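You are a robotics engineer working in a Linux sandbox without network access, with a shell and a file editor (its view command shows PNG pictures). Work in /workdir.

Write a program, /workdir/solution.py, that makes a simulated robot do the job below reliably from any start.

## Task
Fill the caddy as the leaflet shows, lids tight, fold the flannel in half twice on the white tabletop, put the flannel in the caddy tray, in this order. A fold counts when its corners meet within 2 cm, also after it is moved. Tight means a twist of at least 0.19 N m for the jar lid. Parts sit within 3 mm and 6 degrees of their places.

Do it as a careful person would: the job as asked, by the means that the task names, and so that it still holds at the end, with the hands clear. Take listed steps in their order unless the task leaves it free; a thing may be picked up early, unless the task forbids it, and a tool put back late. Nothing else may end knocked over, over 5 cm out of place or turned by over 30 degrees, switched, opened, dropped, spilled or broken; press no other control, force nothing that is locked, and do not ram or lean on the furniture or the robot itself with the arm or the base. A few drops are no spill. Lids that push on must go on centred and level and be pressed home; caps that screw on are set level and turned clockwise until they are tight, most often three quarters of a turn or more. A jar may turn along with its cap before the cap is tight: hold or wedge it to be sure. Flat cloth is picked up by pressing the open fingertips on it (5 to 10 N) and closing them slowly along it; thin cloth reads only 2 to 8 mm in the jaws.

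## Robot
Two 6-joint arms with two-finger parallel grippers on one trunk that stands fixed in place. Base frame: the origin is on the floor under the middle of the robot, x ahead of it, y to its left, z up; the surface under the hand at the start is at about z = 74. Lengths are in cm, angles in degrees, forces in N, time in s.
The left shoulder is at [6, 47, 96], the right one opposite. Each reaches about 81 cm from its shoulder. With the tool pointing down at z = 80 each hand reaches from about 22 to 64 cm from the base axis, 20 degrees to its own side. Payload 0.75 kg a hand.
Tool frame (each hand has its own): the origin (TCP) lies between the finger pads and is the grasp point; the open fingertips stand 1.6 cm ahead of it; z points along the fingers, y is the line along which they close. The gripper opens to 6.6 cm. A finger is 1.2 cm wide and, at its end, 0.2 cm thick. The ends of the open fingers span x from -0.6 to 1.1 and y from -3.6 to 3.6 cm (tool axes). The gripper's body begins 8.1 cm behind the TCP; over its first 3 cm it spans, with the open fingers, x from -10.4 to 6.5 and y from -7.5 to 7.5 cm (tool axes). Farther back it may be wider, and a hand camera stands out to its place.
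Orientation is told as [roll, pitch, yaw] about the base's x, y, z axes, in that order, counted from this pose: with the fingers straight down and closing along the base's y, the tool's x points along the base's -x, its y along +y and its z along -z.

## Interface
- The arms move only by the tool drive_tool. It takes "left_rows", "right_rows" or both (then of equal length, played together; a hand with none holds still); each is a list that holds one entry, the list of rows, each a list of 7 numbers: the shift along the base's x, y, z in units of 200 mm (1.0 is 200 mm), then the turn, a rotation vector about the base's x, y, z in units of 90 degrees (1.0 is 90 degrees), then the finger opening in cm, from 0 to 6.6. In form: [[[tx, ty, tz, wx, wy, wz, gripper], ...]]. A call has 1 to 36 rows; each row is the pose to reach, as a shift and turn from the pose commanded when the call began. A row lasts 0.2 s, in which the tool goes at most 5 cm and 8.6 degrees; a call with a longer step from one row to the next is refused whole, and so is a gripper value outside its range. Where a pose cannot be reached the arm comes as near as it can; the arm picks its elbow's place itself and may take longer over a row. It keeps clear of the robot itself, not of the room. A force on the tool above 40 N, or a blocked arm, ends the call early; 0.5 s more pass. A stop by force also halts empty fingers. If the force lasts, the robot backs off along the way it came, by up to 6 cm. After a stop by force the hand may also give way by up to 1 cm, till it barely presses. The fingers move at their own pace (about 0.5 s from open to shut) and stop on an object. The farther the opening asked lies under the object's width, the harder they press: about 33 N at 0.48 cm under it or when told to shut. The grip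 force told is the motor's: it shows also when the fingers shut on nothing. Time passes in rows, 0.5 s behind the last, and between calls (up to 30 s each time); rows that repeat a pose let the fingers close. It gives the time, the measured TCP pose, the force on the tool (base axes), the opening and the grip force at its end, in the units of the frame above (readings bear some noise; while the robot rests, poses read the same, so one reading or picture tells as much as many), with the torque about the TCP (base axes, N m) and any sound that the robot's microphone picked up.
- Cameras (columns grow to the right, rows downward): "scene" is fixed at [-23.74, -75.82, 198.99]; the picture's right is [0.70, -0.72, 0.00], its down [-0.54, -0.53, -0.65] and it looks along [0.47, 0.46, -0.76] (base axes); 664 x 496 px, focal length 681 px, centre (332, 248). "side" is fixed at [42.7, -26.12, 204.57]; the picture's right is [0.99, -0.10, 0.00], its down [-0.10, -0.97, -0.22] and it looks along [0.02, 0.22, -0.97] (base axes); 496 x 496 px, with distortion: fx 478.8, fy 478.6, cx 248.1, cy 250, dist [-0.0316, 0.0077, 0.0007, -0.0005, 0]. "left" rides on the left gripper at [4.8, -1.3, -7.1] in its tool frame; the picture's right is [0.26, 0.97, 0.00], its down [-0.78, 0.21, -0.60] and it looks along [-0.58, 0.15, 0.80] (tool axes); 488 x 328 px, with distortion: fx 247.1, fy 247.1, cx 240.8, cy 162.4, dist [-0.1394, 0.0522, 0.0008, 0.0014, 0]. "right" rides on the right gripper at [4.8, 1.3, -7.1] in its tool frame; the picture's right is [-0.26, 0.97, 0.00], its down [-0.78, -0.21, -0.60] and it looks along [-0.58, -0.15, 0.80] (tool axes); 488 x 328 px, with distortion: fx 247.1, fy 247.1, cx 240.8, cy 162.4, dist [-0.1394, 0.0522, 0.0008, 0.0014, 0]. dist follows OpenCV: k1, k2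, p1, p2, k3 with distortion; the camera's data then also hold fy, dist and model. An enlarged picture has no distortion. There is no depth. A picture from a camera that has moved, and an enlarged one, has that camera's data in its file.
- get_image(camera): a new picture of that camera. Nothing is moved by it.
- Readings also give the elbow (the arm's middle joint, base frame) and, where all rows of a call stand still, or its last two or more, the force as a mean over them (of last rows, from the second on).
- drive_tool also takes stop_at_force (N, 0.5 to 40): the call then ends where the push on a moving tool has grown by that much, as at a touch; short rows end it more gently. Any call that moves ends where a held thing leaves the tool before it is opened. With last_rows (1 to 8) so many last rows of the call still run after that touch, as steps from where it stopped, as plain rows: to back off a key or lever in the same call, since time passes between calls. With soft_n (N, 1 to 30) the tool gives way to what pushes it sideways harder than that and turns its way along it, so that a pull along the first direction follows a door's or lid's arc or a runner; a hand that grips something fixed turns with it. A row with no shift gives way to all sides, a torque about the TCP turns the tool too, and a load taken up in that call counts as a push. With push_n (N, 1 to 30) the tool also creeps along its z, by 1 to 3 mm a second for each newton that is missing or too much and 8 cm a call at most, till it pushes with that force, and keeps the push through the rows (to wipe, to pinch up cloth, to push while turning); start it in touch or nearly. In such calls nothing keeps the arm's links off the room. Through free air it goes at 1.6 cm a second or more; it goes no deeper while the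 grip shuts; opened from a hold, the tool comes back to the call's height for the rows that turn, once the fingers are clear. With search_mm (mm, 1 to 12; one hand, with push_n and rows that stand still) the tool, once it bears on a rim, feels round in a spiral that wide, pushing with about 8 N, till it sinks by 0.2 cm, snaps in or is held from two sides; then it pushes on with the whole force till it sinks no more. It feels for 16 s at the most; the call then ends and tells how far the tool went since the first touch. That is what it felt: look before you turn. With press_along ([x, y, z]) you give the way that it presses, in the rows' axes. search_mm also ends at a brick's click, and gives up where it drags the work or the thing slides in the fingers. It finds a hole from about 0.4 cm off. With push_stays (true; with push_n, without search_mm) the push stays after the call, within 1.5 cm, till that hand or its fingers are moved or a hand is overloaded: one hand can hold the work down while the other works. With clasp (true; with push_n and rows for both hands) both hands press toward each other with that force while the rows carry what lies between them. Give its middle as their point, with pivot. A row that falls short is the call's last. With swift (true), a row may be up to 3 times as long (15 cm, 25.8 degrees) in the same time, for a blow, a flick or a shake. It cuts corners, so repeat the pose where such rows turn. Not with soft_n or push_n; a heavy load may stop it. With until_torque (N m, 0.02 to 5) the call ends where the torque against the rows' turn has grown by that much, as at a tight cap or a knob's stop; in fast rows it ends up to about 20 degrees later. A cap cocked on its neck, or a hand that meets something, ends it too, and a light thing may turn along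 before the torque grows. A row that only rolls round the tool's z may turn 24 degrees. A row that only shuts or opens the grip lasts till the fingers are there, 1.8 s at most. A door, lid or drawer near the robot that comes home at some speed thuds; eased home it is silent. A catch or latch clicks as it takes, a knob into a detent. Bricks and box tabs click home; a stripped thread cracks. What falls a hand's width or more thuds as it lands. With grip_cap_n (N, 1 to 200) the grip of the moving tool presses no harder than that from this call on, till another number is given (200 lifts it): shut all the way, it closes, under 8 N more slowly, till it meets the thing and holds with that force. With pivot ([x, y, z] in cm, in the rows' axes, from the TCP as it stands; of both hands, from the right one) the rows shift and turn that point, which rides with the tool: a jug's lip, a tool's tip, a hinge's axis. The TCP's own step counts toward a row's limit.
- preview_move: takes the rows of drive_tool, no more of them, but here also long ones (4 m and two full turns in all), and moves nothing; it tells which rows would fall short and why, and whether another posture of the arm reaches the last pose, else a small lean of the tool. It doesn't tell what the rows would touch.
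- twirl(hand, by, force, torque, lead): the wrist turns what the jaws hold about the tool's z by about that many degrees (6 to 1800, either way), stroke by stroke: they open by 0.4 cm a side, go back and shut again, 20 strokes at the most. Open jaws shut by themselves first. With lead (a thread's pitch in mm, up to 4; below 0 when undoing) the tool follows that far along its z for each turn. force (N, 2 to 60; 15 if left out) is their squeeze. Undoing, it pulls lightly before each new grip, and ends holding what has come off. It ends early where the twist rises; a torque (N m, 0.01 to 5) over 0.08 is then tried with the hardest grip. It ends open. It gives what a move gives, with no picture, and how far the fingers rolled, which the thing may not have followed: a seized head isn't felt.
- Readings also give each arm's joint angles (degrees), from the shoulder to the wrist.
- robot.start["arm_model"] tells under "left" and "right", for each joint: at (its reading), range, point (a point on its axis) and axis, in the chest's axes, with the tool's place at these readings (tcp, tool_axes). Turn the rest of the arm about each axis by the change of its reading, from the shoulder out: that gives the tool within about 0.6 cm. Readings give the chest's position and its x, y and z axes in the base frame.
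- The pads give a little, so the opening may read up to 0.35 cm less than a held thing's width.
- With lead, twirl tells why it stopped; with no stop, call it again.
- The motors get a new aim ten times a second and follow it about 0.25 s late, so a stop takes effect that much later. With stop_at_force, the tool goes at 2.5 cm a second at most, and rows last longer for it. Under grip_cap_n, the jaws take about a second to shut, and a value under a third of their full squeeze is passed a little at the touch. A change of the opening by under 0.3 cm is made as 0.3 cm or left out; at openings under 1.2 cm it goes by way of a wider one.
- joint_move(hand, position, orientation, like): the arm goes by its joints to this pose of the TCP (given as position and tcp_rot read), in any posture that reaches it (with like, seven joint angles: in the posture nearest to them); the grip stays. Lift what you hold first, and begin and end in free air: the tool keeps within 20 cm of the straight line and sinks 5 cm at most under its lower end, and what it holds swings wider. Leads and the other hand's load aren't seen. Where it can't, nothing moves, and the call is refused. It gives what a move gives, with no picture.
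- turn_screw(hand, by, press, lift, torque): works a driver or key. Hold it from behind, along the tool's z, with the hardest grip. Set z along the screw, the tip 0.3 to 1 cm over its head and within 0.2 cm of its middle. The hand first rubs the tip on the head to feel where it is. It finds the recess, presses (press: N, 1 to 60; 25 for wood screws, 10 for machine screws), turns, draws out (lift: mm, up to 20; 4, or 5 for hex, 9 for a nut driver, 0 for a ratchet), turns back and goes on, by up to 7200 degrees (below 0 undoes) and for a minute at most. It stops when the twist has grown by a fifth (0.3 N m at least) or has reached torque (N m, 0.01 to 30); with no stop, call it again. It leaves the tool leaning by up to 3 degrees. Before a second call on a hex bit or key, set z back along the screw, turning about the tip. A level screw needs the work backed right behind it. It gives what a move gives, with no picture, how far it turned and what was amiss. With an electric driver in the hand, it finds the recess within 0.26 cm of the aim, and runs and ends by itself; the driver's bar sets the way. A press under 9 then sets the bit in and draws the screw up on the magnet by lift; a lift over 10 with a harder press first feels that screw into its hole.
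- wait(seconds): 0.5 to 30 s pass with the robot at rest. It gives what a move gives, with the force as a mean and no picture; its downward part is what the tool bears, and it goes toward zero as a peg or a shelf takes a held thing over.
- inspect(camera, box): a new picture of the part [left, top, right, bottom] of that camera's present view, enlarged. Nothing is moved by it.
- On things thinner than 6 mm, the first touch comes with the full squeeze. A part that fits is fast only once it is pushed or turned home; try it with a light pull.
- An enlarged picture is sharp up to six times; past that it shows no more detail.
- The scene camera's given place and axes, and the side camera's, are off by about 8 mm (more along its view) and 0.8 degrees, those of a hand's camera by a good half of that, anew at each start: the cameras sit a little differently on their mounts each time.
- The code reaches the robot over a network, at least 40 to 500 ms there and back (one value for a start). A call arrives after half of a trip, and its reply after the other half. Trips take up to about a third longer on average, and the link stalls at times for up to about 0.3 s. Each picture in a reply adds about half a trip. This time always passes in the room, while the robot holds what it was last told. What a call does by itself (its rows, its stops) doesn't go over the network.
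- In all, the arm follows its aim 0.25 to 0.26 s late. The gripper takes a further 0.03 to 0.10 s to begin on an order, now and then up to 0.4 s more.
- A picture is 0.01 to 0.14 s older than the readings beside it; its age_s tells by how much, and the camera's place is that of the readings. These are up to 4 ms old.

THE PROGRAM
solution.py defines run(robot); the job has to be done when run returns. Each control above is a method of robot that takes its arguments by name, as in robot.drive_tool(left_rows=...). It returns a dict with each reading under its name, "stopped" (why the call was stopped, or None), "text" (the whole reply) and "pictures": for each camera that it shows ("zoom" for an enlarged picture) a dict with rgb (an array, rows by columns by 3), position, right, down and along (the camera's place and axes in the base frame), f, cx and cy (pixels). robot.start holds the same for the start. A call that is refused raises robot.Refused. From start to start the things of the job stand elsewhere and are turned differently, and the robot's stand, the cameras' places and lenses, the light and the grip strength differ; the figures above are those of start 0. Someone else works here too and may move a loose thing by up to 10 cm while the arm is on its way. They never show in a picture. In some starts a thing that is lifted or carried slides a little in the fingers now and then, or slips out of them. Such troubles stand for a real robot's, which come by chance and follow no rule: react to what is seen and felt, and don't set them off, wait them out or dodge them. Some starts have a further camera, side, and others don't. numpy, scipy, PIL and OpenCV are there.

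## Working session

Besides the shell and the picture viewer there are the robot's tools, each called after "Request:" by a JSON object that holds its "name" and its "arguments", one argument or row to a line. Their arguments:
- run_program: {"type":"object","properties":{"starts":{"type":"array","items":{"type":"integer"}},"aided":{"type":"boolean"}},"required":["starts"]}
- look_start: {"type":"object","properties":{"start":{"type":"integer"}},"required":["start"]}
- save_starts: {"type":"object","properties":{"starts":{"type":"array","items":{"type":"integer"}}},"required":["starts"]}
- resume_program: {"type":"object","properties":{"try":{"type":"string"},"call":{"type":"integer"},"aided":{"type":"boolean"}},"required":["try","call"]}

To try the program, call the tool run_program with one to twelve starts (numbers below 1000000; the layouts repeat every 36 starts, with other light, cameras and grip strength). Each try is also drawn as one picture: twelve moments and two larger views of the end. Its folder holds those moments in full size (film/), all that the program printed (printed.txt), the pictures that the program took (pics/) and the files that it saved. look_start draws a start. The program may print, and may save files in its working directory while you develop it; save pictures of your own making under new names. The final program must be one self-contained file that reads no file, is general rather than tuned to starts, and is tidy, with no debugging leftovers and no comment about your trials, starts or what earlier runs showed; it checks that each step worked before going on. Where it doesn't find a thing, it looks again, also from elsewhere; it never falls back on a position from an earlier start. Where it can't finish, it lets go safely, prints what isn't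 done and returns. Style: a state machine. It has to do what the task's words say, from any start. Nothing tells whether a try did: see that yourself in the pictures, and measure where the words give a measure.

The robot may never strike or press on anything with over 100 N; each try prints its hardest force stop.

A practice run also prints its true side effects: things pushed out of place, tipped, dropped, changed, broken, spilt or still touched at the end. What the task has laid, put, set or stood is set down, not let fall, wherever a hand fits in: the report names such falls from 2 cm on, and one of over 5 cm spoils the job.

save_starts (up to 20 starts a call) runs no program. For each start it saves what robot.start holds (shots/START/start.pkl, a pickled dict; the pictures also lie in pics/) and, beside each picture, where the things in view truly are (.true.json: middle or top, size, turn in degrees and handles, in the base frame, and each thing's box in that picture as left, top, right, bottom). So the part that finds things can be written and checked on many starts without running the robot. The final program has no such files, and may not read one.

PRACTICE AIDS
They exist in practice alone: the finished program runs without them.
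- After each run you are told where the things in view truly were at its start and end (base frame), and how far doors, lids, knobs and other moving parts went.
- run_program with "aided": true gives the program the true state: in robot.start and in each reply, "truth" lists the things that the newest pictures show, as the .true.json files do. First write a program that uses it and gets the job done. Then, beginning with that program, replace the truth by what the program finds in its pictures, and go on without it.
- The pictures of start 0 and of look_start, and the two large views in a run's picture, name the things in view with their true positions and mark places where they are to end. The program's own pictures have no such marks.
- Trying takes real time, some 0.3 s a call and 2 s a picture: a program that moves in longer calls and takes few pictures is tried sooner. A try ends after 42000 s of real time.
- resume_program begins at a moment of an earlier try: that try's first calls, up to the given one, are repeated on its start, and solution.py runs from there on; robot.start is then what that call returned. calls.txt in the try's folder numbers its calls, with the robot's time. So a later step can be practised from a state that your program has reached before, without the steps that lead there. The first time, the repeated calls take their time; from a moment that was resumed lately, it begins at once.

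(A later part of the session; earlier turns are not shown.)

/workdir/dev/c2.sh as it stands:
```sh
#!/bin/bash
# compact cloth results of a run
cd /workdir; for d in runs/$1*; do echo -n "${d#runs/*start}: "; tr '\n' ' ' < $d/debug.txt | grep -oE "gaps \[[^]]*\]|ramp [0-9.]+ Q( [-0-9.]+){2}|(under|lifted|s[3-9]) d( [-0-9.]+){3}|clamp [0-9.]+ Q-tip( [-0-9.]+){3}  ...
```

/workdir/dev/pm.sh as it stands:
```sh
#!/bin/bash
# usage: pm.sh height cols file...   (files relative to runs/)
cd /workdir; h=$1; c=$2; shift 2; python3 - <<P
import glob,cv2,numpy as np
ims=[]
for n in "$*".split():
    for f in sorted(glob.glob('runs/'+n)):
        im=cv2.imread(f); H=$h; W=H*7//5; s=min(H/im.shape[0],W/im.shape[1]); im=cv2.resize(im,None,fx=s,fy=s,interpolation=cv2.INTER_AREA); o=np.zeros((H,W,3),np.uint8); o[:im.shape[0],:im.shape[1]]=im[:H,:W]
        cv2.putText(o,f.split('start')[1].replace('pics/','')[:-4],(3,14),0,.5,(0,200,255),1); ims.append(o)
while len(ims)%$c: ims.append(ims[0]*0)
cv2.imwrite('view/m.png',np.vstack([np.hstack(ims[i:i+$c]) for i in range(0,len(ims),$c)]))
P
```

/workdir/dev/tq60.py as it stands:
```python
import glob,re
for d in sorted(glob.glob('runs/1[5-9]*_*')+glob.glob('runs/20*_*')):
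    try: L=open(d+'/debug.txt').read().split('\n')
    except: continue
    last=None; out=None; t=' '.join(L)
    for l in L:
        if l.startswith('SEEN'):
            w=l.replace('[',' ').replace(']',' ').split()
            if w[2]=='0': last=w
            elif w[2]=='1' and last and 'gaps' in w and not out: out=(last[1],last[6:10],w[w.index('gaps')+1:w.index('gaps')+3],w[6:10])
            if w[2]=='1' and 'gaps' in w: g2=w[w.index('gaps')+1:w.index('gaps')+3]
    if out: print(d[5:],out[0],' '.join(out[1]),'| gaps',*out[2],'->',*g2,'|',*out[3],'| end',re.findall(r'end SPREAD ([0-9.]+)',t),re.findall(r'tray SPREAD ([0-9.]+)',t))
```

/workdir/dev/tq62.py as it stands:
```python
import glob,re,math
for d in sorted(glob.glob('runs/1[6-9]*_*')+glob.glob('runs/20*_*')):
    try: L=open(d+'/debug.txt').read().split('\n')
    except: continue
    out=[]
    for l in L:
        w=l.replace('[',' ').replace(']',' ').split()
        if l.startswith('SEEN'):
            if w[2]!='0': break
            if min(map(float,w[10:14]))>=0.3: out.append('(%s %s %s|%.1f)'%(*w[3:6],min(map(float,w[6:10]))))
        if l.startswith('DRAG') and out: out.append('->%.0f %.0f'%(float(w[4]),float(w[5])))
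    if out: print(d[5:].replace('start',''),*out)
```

Request:
{"name": "run_program", "arguments": {
  "starts": [10118,10082,10046,10010,10058,10032],
  "aided": true
}}

```text
start 10118: the program ran to its end; ended at 1463 s after 848 calls; force stops 0; side effects: none; picture: runs/209_start10118/film.png
truly, at the start (base frame, cm): caddy middle [49.0, -27.3, 75.5], turned -7.0 degrees; soaking jar middle [29.2, 21.6, 76.8], turned -34.0 degrees; ring sieve middle [51.7, 45.2, 76.3], turned 97.0 degrees; silver wash bottle middle [38.8, 37.7, 78.5], turned 160.0 degrees; eye loupe middle [31.7, 42.3, 76.2], turned -136.0 degrees; ring brush middle [40.4, 31.8, 78.5], turned -93.0 degrees; jar lid middle [54.3, 36.7, 74.7], turned -100.0 degrees; bottle cap middle [44.9, 23.0, 75.0], turned 52.0 degrees; flannel middle [45.9, 6.4, 74.2], its own corners [[29.5, 19.3, 74.4], [32.6, -9.2, 74.2], [62.1, -6.4, 74.1], [59.3, 22.1, 74.1]], 97% lying open; white tabletop top [56.2, 7.5, 74.0], turned -90.0 degrees; caddy tray top [49.6, -22.8, 74.8], turned -7.0 degrees
truly, at the end (base frame, cm): caddy middle [49.0, -27.4, 75.5], turned -7.0 degrees; soaking jar middle [41.3, -36.5, 77.6], turned -53.0 degrees; ring sieve middle [41.4, -36.4, 77.5], turned -59.0 degrees; silver wash bottle middle [48.3, -39.4, 79.3], turned 68.0 degrees; eye loupe middle [54.8, -40.2, 77.0], turned -129.0 degrees; ring brush middle [52.0, -34.8, 79.3], turned 69.0 degrees; jar lid middle [41.3, -36.5, 80.0], turned 39.0 degrees; bottle cap middle [48.3, -39.4, 83.4], turned -173.0 degrees; flannel middle [49.8, -23.5, 75.3], its own corners [[45.2, -15.1, 75.0], [46.8, -14.2, 76.0], [45.2, -14.4, 75.2], [44.9, -15.4, 75.1]], 27% lying open; white tabletop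 top [56.2, 7.5, 74.0], turned -90.0 degrees; caddy tray top [49.6, -22.8, 74.8], turned -7.0 degrees
seat: the loupe has swung in the fingers
seat: the loupe has swung in the fingers
done

start 10082: the program ran to its end; ended at 1146 s after 682 calls; force stops 0; side effects: none; picture: runs/209_start10082/film.png
truly, at the start (base frame, cm): caddy middle [49.0, -27.3, 75.5], turned -7.0 degrees; soaking jar middle [29.2, 21.6, 76.8], turned -34.0 degrees; ring sieve middle [51.7, 45.2, 76.3], turned 97.0 degrees; silver wash bottle middle [38.8, 37.7, 78.5], turned 160.0 degrees; eye loupe middle [31.7, 42.3, 76.2], turned -136.0 degrees; ring brush middle [40.4, 31.8, 78.5], turned -93.0 degrees; jar lid middle [54.3, 36.7, 74.7], turned -100.0 degrees; bottle cap middle [44.9, 23.0, 75.0], turned 52.0 degrees; flannel middle [45.9, 6.4, 74.2], its own corners [[29.5, 19.3, 74.4], [32.6, -9.2, 74.2], [62.1, -6.4, 74.1], [59.3, 22.1, 74.1]], 97% lying open; white tabletop top [56.2, 7.5, 74.0], turned -90.0 degrees; caddy tray top [49.6, -22.8, 74.8], turned -7.0 degrees
truly, at the end (base frame, cm): caddy middle [49.0, -27.3, 75.5], turned -7.0 degrees; soaking jar middle [41.3, -36.4, 77.6], turned -39.0 degrees; ring sieve middle [41.1, -36.3, 77.5], turned -39.0 degrees; silver wash bottle middle [48.3, -39.3, 79.3], turned 67.0 degrees; eye loupe middle [54.7, -40.2, 77.0], turned -130.0 degrees; ring brush middle [52.1, -34.8, 79.3], turned 98.0 degrees; jar lid middle [41.3, -36.4, 80.0], turned 6.0 degrees; bottle cap middle [48.3, -39.3, 83.4], turned 174.0 degrees; flannel middle [50.1, -23.4, 75.2], its own corners [[44.6, -15.6, 75.0], [44.3, -15.5, 75.8], [43.7, -15.7, 75.4], [44.1, -15.5, 75.2]], 26% lying open; white tabletop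 top [56.2, 7.5, 74.0], turned -90.0 degrees; caddy tray top [49.6, -22.8, 74.8], turned -7.0 degrees
seat: the cap is not in the jaws
done

start 10046: the program ran to its end; ended at 1282 s after 733 calls; force stops 0; side effects: none; picture: runs/209_start10046/film.png
truly, at the start (base frame, cm): caddy middle [49.0, -27.3, 75.5], turned -7.0 degrees; soaking jar middle [29.2, 21.6, 76.8], turned -34.0 degrees; ring sieve middle [51.7, 45.2, 76.3], turned 97.0 degrees; silver wash bottle middle [38.8, 37.7, 78.5], turned 160.0 degrees; eye loupe middle [31.7, 42.3, 76.2], turned -136.0 degrees; ring brush middle [40.4, 31.8, 78.5], turned -93.0 degrees; jar lid middle [54.3, 36.7, 74.7], turned -100.0 degrees; bottle cap middle [44.9, 23.0, 75.0], turned 52.0 degrees; flannel middle [45.9, 6.4, 74.2], its own corners [[29.5, 19.3, 74.4], [32.6, -9.2, 74.2], [62.1, -6.4, 74.1], [59.3, 22.1, 74.1]], 97% lying open; white tabletop top [56.2, 7.5, 74.0], turned -90.0 degrees; caddy tray top [49.6, -22.8, 74.8], turned -7.0 degrees
truly, at the end (base frame, cm): caddy middle [49.0, -27.3, 75.5], turned -7.0 degrees; soaking jar middle [41.3, -36.3, 77.6], turned 79.0 degrees; ring sieve middle [41.2, -36.5, 77.5], turned 58.0 degrees; silver wash bottle middle [48.2, -39.4, 79.3], turned 74.0 degrees; eye loupe middle [54.7, -40.2, 77.0], turned -130.0 degrees; ring brush middle [52.0, -34.8, 79.3], turned 67.0 degrees; jar lid middle [41.3, -36.3, 80.0], turned 155.0 degrees; bottle cap middle [48.2, -39.4, 83.4], turned -159.0 degrees; flannel middle [49.5, -23.1, 75.2], its own corners [[43.4, -15.5, 75.0], [43.5, -15.5, 75.7], [43.1, -15.8, 75.3], [43.3, -14.8, 75.2]], 26% lying open; white tabletop top [56.2, 7.5, 74.0], turned -90.0 degrees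; caddy tray top [49.6, -22.8, 74.8], turned -7.0 degrees
done

start 10010: the program ran to its end; ended at 1547 s after 880 calls; force stops 0; side effects: none; picture: runs/209_start10010/film.png
truly, at the start (base frame, cm): caddy middle [49.0, -27.3, 75.5], turned -7.0 degrees; soaking jar middle [29.2, 21.6, 76.8], turned -34.0 degrees; ring sieve middle [51.7, 45.2, 76.3], turned 97.0 degrees; silver wash bottle middle [38.8, 37.7, 78.5], turned 160.0 degrees; eye loupe middle [31.7, 42.3, 76.2], turned -136.0 degrees; ring brush middle [40.4, 31.8, 78.5], turned -93.0 degrees; jar lid middle [54.3, 36.7, 74.7], turned -100.0 degrees; bottle cap middle [44.9, 23.0, 75.0], turned 52.0 degrees; flannel middle [45.9, 6.4, 74.2], its own corners [[29.5, 19.3, 74.4], [32.6, -9.2, 74.2], [62.1, -6.4, 74.1], [59.3, 22.1, 74.1]], 97% lying open; white tabletop top [56.2, 7.5, 74.0], turned -90.0 degrees; caddy tray top [49.6, -22.8, 74.8], turned -7.0 degrees; supply carton middle [80.5, 47.0, 79.0], turned -87.0 degrees
truly, at the end (base frame, cm): caddy middle [49.0, -27.4, 75.5], turned -7.0 degrees; soaking jar middle [41.3, -36.4, 77.6], turned 159.0 degrees; ring sieve middle [41.3, -36.4, 77.5], turned 178.0 degrees; silver wash bottle middle [48.3, -39.4, 79.3], turned 118.0 degrees; eye loupe middle [54.9, -40.3, 77.0], turned -140.0 degrees; ring brush middle [52.0, -34.9, 79.3], turned 99.0 degrees; jar lid middle [41.3, -36.4, 80.0], turned -139.0 degrees; bottle cap middle [48.3, -39.4, 83.4], turned -80.0 degrees; flannel middle [49.5, -22.9, 75.2], its own corners [[43.9, -15.3, 75.0], [43.8, -14.9, 75.7], [43.4, -15.2, 75.3], [43.3, -15.0, 75.2]], 26% lying open; white tabletop top [56.2, 7.5, 74.0], turned -90.0 degrees; caddy tray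 top [49.6, -22.8, 74.8], turned -7.0 degrees
seat: the bottle has shifted in the fingers
seat: the bottle is not where it was
hand_over: there is no room to draw the part off
hand_over: there is no room to draw the part off
hand_over: the loupe is not where it was
done

start 10058: the program ran to its end; ended at 1235 s after 668 calls; force stops 0; side effects: none; picture: runs/209_start10058/film.png
truly, at the start (base frame, cm): caddy middle [39.5, -23.8, 75.5], turned 174.0 degrees; soaking jar middle [23.0, 31.6, 76.8], turned 161.0 degrees; ring sieve middle [39.6, 33.9, 76.3], turned -44.0 degrees; silver wash bottle middle [34.7, 41.0, 78.5], turned -141.0 degrees; eye loupe middle [46.8, 48.8, 76.2], turned -111.0 degrees; ring brush middle [41.1, 44.5, 78.5], turned -77.0 degrees; jar lid middle [26.5, 46.4, 74.7], turned 137.0 degrees; bottle cap middle [22.4, 11.1, 75.0], turned -45.0 degrees; flannel middle [41.9, 11.6, 74.2], its own corners [[25.8, 24.5, 74.1], [28.5, -3.8, 74.3], [58.0, -1.4, 74.1], [55.5, 27.1, 74.1]], 97% lying open; white tabletop top [51.2, 12.5, 74.0], turned -90.0 degrees; caddy tray top [39.0, -28.4, 74.8], turned 174.0 degrees
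truly, at the end (base frame, cm): caddy middle [39.5, -23.8, 75.5], turned 174.0 degrees; soaking jar middle [46.8, -14.5, 77.6], turned -59.0 degrees; ring sieve middle [46.8, -14.5, 77.5], turned 122.0 degrees; silver wash bottle middle [39.9, -11.8, 79.3], turned 143.0 degrees; eye loupe middle [33.3, -11.1, 77.0], turned -123.0 degrees; ring brush middle [36.2, -16.4, 79.3], turned -136.0 degrees; jar lid middle [46.8, -14.5, 80.0], turned -102.0 degrees; bottle cap middle [39.9, -11.8, 83.4], turned 26.0 degrees; flannel middle [39.1, -27.9, 75.2], its own corners [[44.5, -36.0, 74.9], [44.8, -35.6, 75.6], [45.1, -35.4, 75.2], [45.3, -35.7, 74.9]], 26% lying open; white tabletop top [51.2, 12.5, 74.0], turned -90.0 degrees; caddy tray top [39.0, -28.4, 74.8], turned 174.0 degrees
done

start 10032: the program ran to its end; ended at 1227 s after 606 calls; force stops 0; side effects: none; picture: runs/209_start10032/film.png
truly, at the start (base frame, cm): caddy middle [41.0, -18.3, 75.5], turned -94.0 degrees; soaking jar middle [53.4, 39.1, 76.8], turned 55.0 degrees; ring sieve middle [40.0, 40.4, 76.3], turned -135.0 degrees; silver wash bottle middle [34.7, 30.1, 78.5], turned 76.0 degrees; eye loupe middle [27.0, 28.4, 76.2], turned -163.0 degrees; ring brush middle [44.6, 45.9, 78.5], turned -76.0 degrees; jar lid middle [24.5, 47.9, 74.7], turned -68.0 degrees; bottle cap middle [24.0, 10.5, 75.0], turned 90.0 degrees; flannel middle [43.2, 9.5, 74.2], its own corners [[26.9, 22.2, 74.1], [29.9, -6.2, 74.3], [59.5, -3.3, 74.1], [56.6, 25.2, 74.1]], 96% lying open; white tabletop top [51.2, 12.5, 74.0], turned -90.0 degrees; caddy tray top [45.6, -18.6, 74.8], turned -94.0 degrees; leaflet middle [72.6, -6.8, 87.3], turned -92.0 degrees
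truly, at the end (base frame, cm): caddy middle [41.0, -18.3, 75.5], turned -94.0 degrees; soaking jar middle [31.4, -11.1, 77.6], turned 141.0 degrees; ring sieve middle [31.3, -11.2, 77.5], turned -124.0 degrees; silver wash bottle middle [29.0, -18.2, 79.3], turned 23.0 degrees; eye loupe middle [28.5, -24.8, 77.0], turned 151.0 degrees; ring brush middle [33.6, -21.7, 79.3], turned -91.0 degrees; jar lid middle [31.4, -11.1, 80.0], turned -163.0 degrees; bottle cap middle [29.0, -18.2, 83.4], turned 2.0 degrees; flannel middle [46.2, -18.4, 75.2], its own corners [[38.3, -24.3, 74.9], [38.5, -24.6, 75.6], [38.7, -25.0, 75.2], [38.3, -24.5, 75.0]], 26% lying open; white tabletop top [51.2, 12.5, 74.0], turned -90.0 degrees; caddy tray top [45.6, -18.6, 74.8], turned -94.0 degrees
done
```

```bash
cd /workdir; python3 dev/tq62.py | grep ^209; python3 dev/tq60.py | grep ^209; dev/c2.sh 209; grep -n "" runs/209_start10118/debug.txt | tail -42 | cut -c1-260; ls runs/209_start10118; ls runs/209_start10118/pics | grep png | tail -30 | tr '\n' ' '
```

```text
209_10010 (41.1 10. 5.7|25.2) ->42 10 (41.4 10.2 2.5|25.6) ->40 11 (40.5 10.3 6.2|29.0)
209_10032 (42.9 10.2 6.|27.9) ->42 14 (42.1 13.5 0.1|29.0)
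209_10046 (41.8 9.5 2.7|26.0) ->43 9 (42.2 9.7 -0.6|24.5) ->41 10 (40.8 9.9 4.5|29.1) ->40 5 (39.8 6.1 3.3|27.4) ->40 6 (39.8 6.4 0.6|28.2) ->40 5 (40. 5.7 3.9|27.4) ->41 6 (40. 6. 2.3|28.3) ->40 6 (39.7 5.8 3.9|29.1)
209_10058 (41.4 11.8 4.7|27.8) ->41 12 (41.3 11.5 4.5|29.2) ->41 13 (40.6 12.7 0.3|29.3)
209_10082 (40.1 5.6 19.9|29.1)
209_10118 (42.1 9.4 6.3|23.4) ->43 8 (42.8 8.8 5.8|24.3) ->44 7 (43.7 8.8 3.9|24.8) ->45 7 (43.9 9.3 -1.7|23.6) ->42 10 (42.3 9.6 4.3|29.5)
209_start10010 753 29.3 29.9 30. 29. | gaps 0.5 0.8 -> 0.5 0.9 | 30.2 14.6 29.7 14.6 | end ['0.92'] ['0.81']
209_start10032 470 29.6 29. 29.4 29.6 | gaps 0.2 0.3 -> 0.3 0.3 | 29.9 14.7 29.3 14.8 | end ['1.07'] ['0.86']
209_start10046 605 29.5 30. 30.1 29.1 | gaps 0.4 0.5 -> 0.4 0.5 | 30.3 14.9 29.5 14.1 | end ['0.81'] ['1.02']
209_start10058 530 29.5 29.5 29.3 29.5 | gaps 0.7 1.6 -> 0.5 1.5 | 29.9 14.2 29.4 14.6 | end ['0.88'] ['0.90']
209_start10082 536 29.1 29.2 29.9 30.3 | gaps 0.5 0.8 -> 0.5 0.8 | 30.1 14.7 29.8 14.5 | end ['0.96'] ['0.99']
209_start10118 717 29.8 29.6 29.9 29.5 | gaps 0.2 0.4 -> 0.2 0.5 | 30.2 14.8 29.8 14.8 | end ['2.42'] ['2.42']
10010: TROUBLE 312|TROUBLE 368|TROUBLE 460|TROUBLE 500|TROUBLE 603|gaps [0.5 0.9]|ramp 0.23 Q -0.8 2.2|under d 0.0 -0.2 0.2|clamp 0.26 Q-tip -2.6 -2.6 2.3 d 0.0 -0.4 0.2|seen err 0.8 0.5|Q-tip -0.1 -2.8 2.6 Emoved 1.5 1.1|end 0.92 Q-E -0.1 -0.2 0.5|scoop 0.32|true 9.0 9.8 10.3 10.0|TRAY [1. 0.] (-1, 0, 0) UNCURL -30.0 8.0 |tray 0.81|
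10032: gaps [0.3 0.3]|ramp 0.24 Q -0.7 2.4|under d -0.3 0.0 0.4|clamp 0.24 Q-tip -2.2 -2.8 2.2 d -0.2 -0.1 0.3|seen err -0.2 0.9|Q-tip 0.4 -2.7 2.5 Emoved 0.8 1.0|end 1.07 Q-E -0.0 -0.4 0.4|scoop 0.31|true 8.9 10.0 9.8 10.3|TRAY [-1. -0.] (-1, 0, 0) UNCURL -30.0 0.0 |tray 0.86|
10046: gaps [0.4 0.5]|ramp 0.23 Q -0.9 2.4|under d -0.1 0.1 0.2|clamp 0.25 Q-tip -2.5 -2.4 2.5 d 0.0 0.0 0.3|seen err 0.5 0.5|Q-tip -0.1 -2.8 2.5 Emoved 1.2 0.8|end 0.81 Q-E 0.1 0.4 0.4|scoop 0.42|true 8.8 9.6 10.2 10.2|TRAY [ 1. -0.] (-1, 0, 0) UNCURL -30.0 8.0 |tray 1.02|
10058: gaps [0.5 1.5]|ramp 0.24 Q -0.2 2.8|under d -0.2 0.7 0.1|clamp 0.26 Q-tip -1.7 -1.8 2.3 d -0.5 0.7 -0.4|seen err -0.8 0.0|Q-tip 1.0 -1.5 2.8 Emoved 0.9 0.8|end 0.88 Q-E -0.3 0.2 0.4|scoop 0.30|true 9.2 10.1 10.5 10.5|TRAY [1. 0.] (-1, 0, 0) UNCURL -30.0 12.0 |tray 0.90|
10082: TROUBLE 354|gaps [0.5 0.8]|ramp 0.23 Q -1.0 2.1|under d -0.1 0.0 0.2|clamp 0.23 Q-tip -3.0 -2.8 2.6 d -0.1 -0.3 0.2|seen err 0.6 0.5|Q-tip 0.1 -2.7 3.0 Emoved 0.1 0.2|seen err -0.2 0.1|Q-tip 0.0 -2.7 3.0 Emoved 0.0 0.1|end 0.96 Q-E 0.3 -0.1 0.5|scoop 0.43|true 8.6 9.8 9.7 9.3|TRAY [ 1. -0.] (-1, 0, 0) UNCURL -30.0 8.0 |tray 0.99|
10118: TROUBLE 446|TROUBLE 538|gaps [0.2 0.5]|ramp 0.24 Q -1.1 2.4|under d -0.2 -0.4 0.3|clamp 0.24 Q-tip -2.8 -2.5 2.6 d -0.1 -0.5 0.3|seen err 0.2 0.5|Q-tip -0.2 -2.3 2.8 Emoved 1.1 1.0|end 2.42 Q-E -0.5 -1.5 0.7|scoop 0.37|true 6.9 9.3 9.6 9.6|TRAY [ 1. -0.] (-1, 0, 0) UNCURL -30.0 8.0 |tray 2.42|
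335:DRAG [ 42.31   9.88 -41.5 ] [ 42.31   9.88 -41.5 ] [(0, 0, 1.0), (0, 0, 1.0)]
336:SEEN 717 0 [42.3  9.6  4.3] [29.8 29.6 29.9 29.5] [1. 1. 1. 1.] true 
337:DOWN left [0.56 0.   0.5  0.38] [0.81 0.11 0.31 0.1 ]
338:DOWN right [0.44 0.38 0.56 0.  ] [0.21 0.47 0.55 0.09]
339:PINCH1 0.2 0.24
340:SEEN 735 1 [36.4  6.  -0.1] [30.2 14.8 29.8 14.8] [1.  0.8 0.9 1. ] true gaps [0.2 0.4]
341:DRAG [36.45  5.96 -0.09] [ 46.5   6.  -90. ] [(25, 0, 1.0), (0, 0, 1.0)]
342:SEEN 748 1 [ 46.7   6.2 -88.9] [30.1 15.  29.6 15. ] [1.  1.  1.  0.9] true gaps [0.2 0.5]
343:DOWN left [0.94 0.62 0.62 0.  ] [0.01 0.1  0.07 0.03]
344:
345:F2SLID left [-5.1  5.1  6.4] [-0.1  -0.08  0.02]
346:SLID left [ 4.8 -2.9 -6.8] [-0.29 -0.06 -0.21]
347:SLID left [ 4.9 -5.  -8.9] [-0.17  0.   -0.14]
348:SCOOP left 0.04 0.24
349: | grip 0.24 Q -0.1 0.3 | ramp 0.24 Q -1.1 2.4SLID right [ 3.2 11.8 -6.6] [ 0.    0.   -0.01]
350:CORNER [3.01 1.98]
351: | under d -0.2 -0.4 0.3 | slid moved [[0.0, 0.0], [0.0, 0.0], [0.0, 0.0], [0.0, 0.0]]SCOOP right 0.2 0.24
352: | clamp 0.24 Q-tip -2.8 -2.5 2.6 d -0.1 -0.5 0.3INSETS 11.91 1.58
353: | back E 49.0 -0.3DOWN right [0.   0.   0.31 1.  ] [3.08 2.66 0.68 1.21]
354: | seen err 0.2 0.5 yaw 5 | laid Q-tip -0.2 -2.3 2.8 Emoved 1.1 1.0 missL -0.4 -0.5 0.4 missR -0.5 0.6 0.5CORNER [4.59 1.03]
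355:MISS [0.19 0.4  0.  ]
356: | L Q-E -4.6 -1.4 3.8 Em 1.3 1.0 Rm 0.2 -0.1 0.1 | R Q-E -0.5 -1.5 0.7 Em 1.2 0.7 Rm 4.9 -0.3 1.3 | end SPREAD 2.42 Q-E -0.5 -1.5 0.7 Emoved 1.2 0.7
357:SEEN 801 2 [42.9  6.5  5.5] [14.9 15.7 16.8 13.5] [1.  0.8 0.6 1. ] true spread 2.42 x [-0.7  0.1  0.2  0.4] y [-1.  -0.5  0.5  1. ]
358:DRAG [42.86  6.49  5.48] [47.  3.  5.] [(0, 0, 1.0)]
359:SEEN 811 2 [46.7  3.   5.3] [15.2 14.5 16.7 14.8] [1.  1.  0.9 0.9] true spread 2.42 x [-0.7  0.1  0.2  0.4] y [-1.  -0.5  0.5  1. ]
360:caddy_view 0.97 141 [ 49.6  -26.69  -6.26] [0.05 0.04 0.34]
361:DOWN right [0.56 0.   0.75 0.56] [0.14 0.29 0.12 0.68]
362:SLID right [ -6.7 -13.9   6.5] [0.04 0.12 0.06]
363: | slid moved [[0.0, 0.0], [0.0, 0.0], [0.0, 0.0], [0.0, 0.0]]SCOOP right 0.19 0.37
364: | scoop 0.37 pushed -2.2 -0.7 -0.3 -0.0 | hang 10.3 true 6.9 9.3 9.6 9.6unmoved 0.94 88 [-0.03 -0.   -0.17]
365:TRAY [ 1. -0.] (-1, 0, 0)
366:UNCURL -30.0 8.0
367: | tray SPREAD 2.42 along 3.7 5.3 5.4 5.2 side 8.3 7.9 6.9 7.2 z 2.0
368:caddy_view 0.89 98 [ 49.51 -26.72  -6.88] [0.06 0.05 0.39]
369:SEEN 844 2 [ 50.4 -23.  161.9] [14.3 15.  16.6 15.3] [1.  0.9 0.9 0.9] true spread 2.42 x [-1.   0.4  0.4  0.2] y [-0.9 -0.3  0.8  0.4]
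370:TRUE soaking jar [-6.53 -9.97  3.6 ] [41.3, -36.5, 77.6] 0 [74.8, 80.4]
371:TRUE ring sieve [-6.45 -9.86  3.5 ] [41.4, -36.4, 77.5] 0 [75.2, 79.9]
372:TRUE jar lid [-6.53 -9.97  6.  ] [41.3, -36.5, 80.0] 0 [79.3, 80.8]
373:TRUE silver wash bottle [  0.77 -12.     5.3 ] [48.3, -39.4, 79.3] 0 [74.8, 83.8]
374:TRUE bottle cap [  0.77 -12.     9.4 ] [48.3, -39.4, 83.4] 0 [82.4, 84.3]
375:TRUE eye loupe [  7.32 -12.     3.  ] [54.8, -40.2, 77.0] 0 [74.8, 79.2]
376:TRUE ring brush [ 3.88 -6.98  5.3 ] [52.0, -34.8, 79.3] 0 [74.8, 83.9]
001_pick_jar.jpg
001_pick_jar.pk
002_hold_jar.jpg
002_hold_jar.pk
003_hold_jar.jpg
003_hold_jar.pk
004_pick_jar.jpg
004_pick_jar.pk
005_hold_jar.jpg
005_hold_jar.pk
006_hold_jar.jpg
006_hold_jar.pk
007_hold_jar.jpg
007_hold_jar.pk
008_caddy_.jpg
008_caddy_.pk
009_caddy_.jpg
009_caddy_.pk
010_done_jar.jpg
010_done_jar.pk
011_pick_sieve.jpg
011_pick_sieve.pk
012_hold_sieve.jpg
012_hold_sieve.pk
013_hold_sieve.jpg
013_hold_sieve.pk
014_pick_sieve.jpg
014_pick_sieve.pk
015_hold_sieve.jpg
015_hold_sieve.pk
016_hold_sieve.jpg
016_hold_sieve.pk
017_hold_sieve.jpg
017_hold_sieve.pk
018_caddy_.jpg
018_caddy_.pk
019_caddy_.jpg
019_caddy_.pk
020_done_sieve.jpg
020_done_sieve.pk
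021_pick_lid.jpg
021_pick_lid.pk
022_hold_lid.jpg
022_hold_lid.pk
023_hold_lid.jpg
023_hold_lid.pk
024_pick_lid.jpg
024_pick_lid.pk
025_hold_lid.jpg
025_hold_lid.pk
026_hold_lid.jpg
026_hold_lid.pk
027_hold_lid.jpg
027_hold_lid.pk
028_caddy_.jpg
028_caddy_.pk
029_caddy_.jpg
029_caddy_.pk
030_done_lid.jpg
030_done_lid.pk
031_pick_bottle.jpg
031_pick_bottle.pk
032_hold_bottle.jpg
032_hold_bottle.pk
033_hold_bottle.jpg
033_hold_bottle.pk
034_pick_bottle.jpg
034_pick_bottle.pk
035_hold_bottle.jpg
035_hold_bottle.pk
036_hold_bottle.jpg
036_hold_bottle.pk
037_hold_bottle.jpg
037_hold_bottle.pk
038_caddy_.jpg
038_caddy_.pk
039_caddy_.jpg
039_caddy_.pk
040_done_bottle.jpg
040_done_bottle.pk
041_pick_cap.jpg
041_pick_cap.pk
042_hold_cap.jpg
042_hold_cap.pk
043_hold_cap.jpg
043_hold_cap.pk
044_pick_cap.jpg
044_pick_cap.pk
045_hold_cap.jpg
045_hold_cap.pk
046_hold_cap.jpg
046_hold_cap.pk
047_hold_cap.jpg
047_hold_cap.pk
048_caddy_.jpg
048_caddy_.pk
049_caddy_.jpg
049_caddy_.pk
050_done_cap.jpg
050_done_cap.pk
051_pick_loupe.jpg
051_pick_loupe.pk
052_hold_loupe.jpg
052_hold_loupe.pk
053_hold_loupe.jpg
053_hold_loupe.pk
054_pick_loupe.jpg
054_pick_loupe.pk
055_hold_loupe.jpg
055_hold_loupe.pk
056_hold_loupe.jpg
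056_hold_loupe.pk
057_hold_loupe.jpg
057_hold_loupe.pk
058_caddy_.jpg
058_caddy_.pk
059_swing_loupe.jpg
059_swing_loupe.pk
060_hold_loupe.jpg
060_hold_loupe.pk
061_caddy_.jpg
061_caddy_.pk
062_swing_loupe.jpg
062_swing_loupe.pk
063_trouble_.jpg
063_trouble_.pk
064_trouble_.jpg
064_trouble_.pk
065_trouble_.jpg
065_trouble_.pk
066_hold_loupe.jpg
066_hold_loupe.pk
067_pick_loupe.jpg
067_pick_loupe.pk
068_hold_loupe.jpg
068_hold_loupe.pk
069_hold_loupe.jpg
069_hold_loupe.pk
070_hold_loupe.jpg
070_hold_loupe.pk
071_caddy_.jpg
071_caddy_.pk
072_swing_loupe.jpg
072_swing_loupe.pk
073_hold_loupe.jpg
073_hold_loupe.pk
074_caddy_.jpg
074_caddy_.pk
075_swing_loupe.jpg
075_swing_loupe.pk
076_hold_loupe.jpg
076_hold_loupe.pk
077_caddy_.jpg
077_caddy_.pk
078_swing_loupe.jpg
078_swing_loupe.pk
079_hold_loupe.jpg
079_hold_loupe.pk
080_caddy_.jpg
080_caddy_.pk
081_swing_loupe.jpg
081_swing_loupe.pk
082_hold_loupe.jpg
082_hold_loupe.pk
083_caddy_.jpg
083_caddy_.pk
084_swing_loupe.jpg
084_swing_loupe.pk
085_trouble_.jpg
085_trouble_.pk
086_trouble_.jpg
086_trouble_.pk
087_trouble_.jpg
087_trouble_.pk
088_hold_loupe.jpg
088_hold_loupe.pk
089_examine_loupe.jpg
089_examine_loupe.pk
090_pick_loupe.jpg
090_pick_loupe.pk
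091_hold_loupe.jpg
091_hold_loupe.pk
092_hold_loupe.jpg
092_hold_loupe.pk
093_hold_loupe.jpg
093_hold_loupe.pk
094_caddy_.jpg
094_caddy_.pk
095_swing_loupe.jpg
095_swing_loupe.pk
096_hold_loupe.jpg
096_hold_loupe.pk
097_caddy_.jpg
097_caddy_.pk
098_caddy_.jpg
098_caddy_.pk
099_done_loupe.jpg
099_done_loupe.pk
100_pick_brush.jpg
100_pick_brush.pk
101_hold_brush.jpg
101_hold_brush.pk
102_hold_brush.jpg
102_hold_brush.pk
103_pick_brush.jpg
103_pick_brush.pk
104_hold_brush.jpg
104_hold_brush.pk
105_hold_brush.jpg
105_hold_brush.pk
106_hold_brush.jpg
106_hold_brush.pk
107_caddy_.jpg
107_caddy_.pk
108_caddy_.jpg
108_caddy_.pk
109_done_brush.jpg
109_done_brush.pk
back.jpg
calls.txt
clamp.jpg
debug.txt
end.jpg
film
film.png
grip.jpg
hang.jpg
laid.jpg
log.pkl
lside1.jpg
lside2.jpg
lslid1.jpg
lslid2.jpg
pics
printed.txt
ramp.jpg
scoop.jpg
slid.jpg
solution.py
strip.jpg
tray.jpg
under.jpg
806_left.png 808_left.png 820_zoom.png 821_left.png 825_zoom.png 826_left.png 829_left.png 833_left.png 838_right.png 839_right.png 841_right.png 844_zoom.png 846_right.png 849_zoom.png 850_right.png 852_right.png 854_right.png 856_zoom.png 860_left.png 871_left.png 873_right.png 875_right.png 885_right.png 889_right.png 891_zoom.png 893_right.png 901_zoom.png 903_right.png 905_right.png 909_scene.png 
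```

```bash
cd /workdir; sed -n 48,62p dev/show.py; dev/pm.sh 400 3 209_start10118/{back.jpg,pics/846_right.png,laid.jpg,pics/850_right.png,pics/852_right.png,pics/854_right.png,end.jpg,pics/860_left.png,pics/905_right.png}; for d in runs/{188,198,209}_*; do echo -n "${d#runs/}: "; tr '\n' ' ' < $d/debug.txt | grep -oE "CORNER \[[^]]*\]|INSETS [0-9.]+ [0-9.]+|seen err( [-0-9.]+){2} yaw [-0-9]+|missR( [-0-9.]+){3}|MISS \[[^]]*\]|L Q-E( [-0-9.]+){3}|end SPREAD [0-9.]+ Q-E( [-0-9.]+){2}" | tr '\n' '|' | sed 's/CORNER //g; s/INSETS/in/; s/seen err/se/g; s/SPREAD //;s/  */ /g'; echo; done
```

```text
    elif label=='clamp': s='%.2f Q-tip %s d %s'%(R.width,f(Q-R.tip),f(C[0]-C[1]))
    elif label=='back': s='E %s'%f(E[:2])
    elif label=='seen': s='err %s yaw %.0f'%(f((what.corners[3]-E)[:2]),math.degrees(heading(-what.inward(LEFT)))); me._E=E
    elif label in('laid','mid'): s='Q-tip %s Emoved %s missL %s missR %s'%(f(Q-R.tip),f((E-me._E)[:2]),*(f(a.tip-carry(what[a],TIP)) for a in (L,R))); me._R=R.tip
    elif label in 'LR': s='Q-E %s Em %s Rm %s'%(f(Q-E),f((E-me._E)[:2]),f(R.tip-me._R))
    else: s='SPREAD %.2f Q-E %s Emoved %s'%(length(C[:,None]-C).max(),f(Q-E),f((E-me._E)[:2]))
    _dbg.write(' | %s %s'%(label,s)+'\n'*(label=='end')); _dbg.flush()
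def spy_stow(me,label,what):
    robot=me.rig.robot; R=me.rig.right
    if 'flannel' not in getattr(robot,'truth',{}): return
    zoom(me,label,'right') if label=='scoop' else zoom(me,label,at=R.tip*[1,1,0]+[0,0,78],r=18)
    C=np.array(robot.truth['flannel']['own_corners']); f=lambda v:' '.join('%.1f'%x for x in v)
    if label=='scoop': me._u=np.argsort(-C[:,2])
    C=C[me._u]
    if label=='scoop': s='%.2f pushed %s'%(R.width,f((C-what.spot(FAR,0))@what.inward(NEAR)))
188_start10081: [2.86 2.07]|in 11.7 1.81|se 0.0 -0.2 yaw 6|missR -0.1 0.8 0.7|[3.7 1.6]|MISS [-0.22 0.22 0. ]|L Q-E -3.7 -1.1 3.8|end 1.12 Q-E 0.4 0.1|
188_start10082: 
188_start10083: [3.28 2.42]|in 11.94 2.06|se -0.7 0.5 yaw 4|missR -0.4 0.7 0.3|[3.24 2.1 ]|MISS [-0.99 -0.02 0. ]|se -1.8 0.5 yaw 3|missR -0.3 0.6 0.3|[4.22 2.19]|MISS [-0.21 -0.02 0. ]|L Q-E -4.0 0.1 4.1|end 0.70 Q-E 0.1 0.2|
188_start10084: [2.59 2.07]|in 11.68 1.8|se -0.3 0.4 yaw 4|missR -0.7 0.7 0.8|[4.11 1.33]|MISS [0.39 0.45 0. ]|L Q-E -4.0 -0.6 3.9|end 1.14 Q-E 0.4 0.4|
188_start10085: [2.63 2.81]|[2.79 2.07]|in 11.78 1.8|se 0.2 0.1 yaw 6|missR -0.3 1.1 0.8|[3.45 2.63]|MISS [-0.26 -0.46 0. ]|L Q-E -3.6 -0.1 3.9|end 1.62 Q-E 0.6 0.9|
188_start10086: [2.98 3.05]|[2.91 2.18]|in 12.78 1.89|se -0.4 -0.3 yaw 1|missR -0.2 0.8 0.6|[3.8 1.32]|MISS [-0.16 0.46 0. ]|L Q-E -3.7 -0.2 3.5|end 1.03 Q-E 0.6 0.1|
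188_start10087: [2.91 2.97]|[2.98 2.29]|in 12.51 1.97|se 0.2 0.2 yaw 3|missR -0.5 0.8 0.4|[3.93 1.49]|MISS [-0.14 0.39 0. ]|L Q-E -3.9 -0.2 4.0|end 0.95 Q-E 0.2 0.1|
188_start10088: [2.88 2.26]|in 11.96 1.94|se -0.3 -0.2 yaw 5|missR -0.5 0.8 0.7|[3.62 2.21]|MISS [-0.26 -0.1 0. ]|L Q-E -3.7 -0.7 4.0|end 0.95 Q-E 0.6 -0.1|
188_start10089: [3.04 2.26]|in 12.07 1.94|se 0.6 0.2 yaw 5|missR -0.4 1.0 0.5|[3.93 2.32]|MISS [-0.17 -0.17 0. ]|L Q-E -4.1 -0.2 4.1|end 0.64 Q-E -0.1 0.2|
188_start10090: [2.64 2.38]|in 12.17 2.04|se 0.3 0.1 yaw -0|missR -0.2 0.8 0.8|[4.13 2.11]|MISS [0.39 0.03 0. ]|L Q-E -4.3 0.1 4.0|end 0.73 Q-E -0.4 0.2|
188_start10091: [2.7 2.45]|in 11.56 2.09|se 0.2 0.8 yaw 6|missR -0.4 1.1 0.9|[3.5 2.41]|MISS [-0.16 -0.15 0. ]|L Q-E -3.5 -1.0 4.0|end 1.18 Q-E 0.8 -0.2|
188_start10092: [3.03 3.07]|[3.03 2.11]|in 12.11 1.83|se -0.1 -0.0 yaw 6|missR 0.0 1.0 0.5|[3.25 2.34]|MISS [-0.69 -0.29 0. ]|L Q-E -3.4 -0.2 4.0|end 1.57 Q-E 1.1 0.8|
198_start10035: [2.52 2.35]|in 11.7 1.86|se 0.7 -0.3 yaw 4|missR -0.2 0.9 0.7|[4.09 1.96]|MISS [0.35 0.02 0. ]|L Q-E -4.3 -1.0 3.7|end 0.94 Q-E 0.0 0.1|
198_start10039: [2.72 1.84]|in 11.4 1.48|se 0.1 0.0 yaw 5|missR 0.0 0.8 0.7|[4.3 1.46]|MISS [0.29 0.13 0. ]|L Q-E -4.3 -1.0 3.9|end 1.32 Q-E -0.5 -0.7|
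198_start10053: [2.97 3.22]|[3.05 2.16]|in 12.01 1.72|se 0.7 0.3 yaw 8|missR -0.2 1.1 0.4|[3.36 2.4 ]|MISS [-1.01 -0.47 0. ]|se -0.4 -0.2 yaw 8|missR -0.0 1.4 0.4|[4.49 2.16]|MISS [ 0.09 -0.17 0. ]|L Q-E -4.5 -0.6 4.0|end 0.99 Q-E -0.5 0.1|
198_start10058: [2.6 2.83]|[2.54 2.2 ]|in 12.33 1.75|se -0.8 0.1 yaw 0|missR -0.4 0.4 0.6|[4.35 0.85]|MISS [0.58 0.56 0. ]|se -0.2 0.7 yaw 3|missR -0.5 0.4 0.6|[3.68 1.59]|MISS [-0.1 0.14 0. ]|L Q-E -3.7 0.1 3.9|end 0.90 Q-E 0.3 0.5|
198_start10061: [2.64 2.27]|in 11.6 1.8|se -0.7 -0.3 yaw 5|missR -0.7 0.8 0.7|[4.99 1.66]|MISS [1.08 0.22 0. ]|se 0.4 -0.1 yaw 10|missR -0.8 0.7 0.7|[3.63 1.87]|MISS [-0.27 -0.04 0. ]|L Q-E -3.4 -0.7 4.0|end 0.95 Q-E 0.7 0.1|
198_start10076: [2.75 2.64]|[2.79 2.33]|in 12.16 1.85|se 0.2 -0.2 yaw 4|missR -0.2 1.2 0.6|[4.11 2.59]|MISS [ 0.04 -0.36 0. ]|L Q-E -4.1 0.3 4.0|end 0.78 Q-E -0.3 0.2|
198_start10082: [2.81 2.05]|in 11.44 1.64|se 0.7 0.5 yaw 3|missR -0.1 0.8 0.6|[2.99 2.19]|MISS [-1.11 -0.29 0. ]|se -0.5 0.2 yaw 5|missR -0.2 0.9 0.6|[4.5 1.53]|MISS [0.37 0.16 0. ]|L Q-E -4.0 -0.6 3.7|end 1.00 Q-E -0.2 -0.1|
198_start10101: [2.49 3.5 ]|[2.41 2.23]|in 12.29 1.77|se 0.3 -0.9 yaw 2|missR 0.1 0.7 0.6|[4.12 1.2 ]|MISS [0.52 0.39 0. ]|L Q-E -4.0 -0.4 3.5|end 1.18 Q-E 0.2 0.7|
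198_start10102: [2.87 2.94]|[2.89 2.31]|in 12.53 1.83|se -0.5 -0.4 yaw 5|missR -0.2 0.9 0.5|[3.88 1.82]|MISS [-0.34 0.02 0. ]|L Q-E -4.0 -0.4 3.7|end 1.03 Q-E 0.4 0.4|
198_start3603: [2.94 2.37]|in 11.57 1.88|se -0.5 0.3 yaw 6|missR -0.6 0.7 0.6|[3.79 2.22]|MISS [-0.48 -0.2 0. ]|L Q-E -3.8 -0.7 4.0|end 1.03 Q-E 0.3 -0.5|
209_start10010: [2.67 2.45]|in 11.78 1.94|se 0.8 0.5 yaw 5|missR -0.2 1.0 0.8|[4.43 1.74]|MISS [0.48 0.19 0. ]|L Q-E -4.3 -1.0 3.7|end 0.92 Q-E -0.1 -0.2|
209_start10032: [2.61 2.21]|in 11.53 1.76|se -0.2 0.9 yaw 2|missR -0.5 0.7 1.0|[4.35 1.09]|MISS [0.49 0.44 0. ]|L Q-E -4.4 -0.6 3.8|end 1.07 Q-E -0.0 -0.4|
209_start10046: [2.76 2.61]|[2.7 2.32]|in 11.72 1.84|se 0.5 0.5 yaw 4|missR -0.2 1.2 0.9|[4.08 2.4 ]|MISS [ 0.12 -0.26 0. ]|L Q-E -4.1 -0.3 3.8|end 0.81 Q-E 0.1 0.4|
209_start10058: [2.7 2. ]|in 11.51 1.6|se -0.8 0.0 yaw 2|missR -0.4 0.9 0.8|[4.08 1.96]|MISS [ 0.11 -0.12 0. ]|L Q-E -4.2 -0.2 4.1|end 0.88 Q-E -0.3 0.2|
209_start10082: [2.9 2.86]|[2.82 2.3 ]|in 11.73 1.83|se 0.6 0.5 yaw 7|missR -0.3 0.9 0.5|[3.27 2.53]|MISS [-0.81 -0.44 0. ]|se -0.2 0.1 yaw 7|missR -0.2 1.0 0.5|[4.04 2.28]|MISS [-0.06 -0.21 0. ]|L Q-E -3.5 -0.6 3.9|end 0.96 Q-E 0.3 -0.1|
209_start10118: [3.01 1.98]|in 11.91 1.58|se 0.2 0.5 yaw 5|missR -0.5 0.6 0.5|[4.59 1.03]|MISS [0.19 0.4 0. ]|L Q-E -4.6 -1.4 3.8|end 2.42 Q-E -0.5 -1.5|
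```

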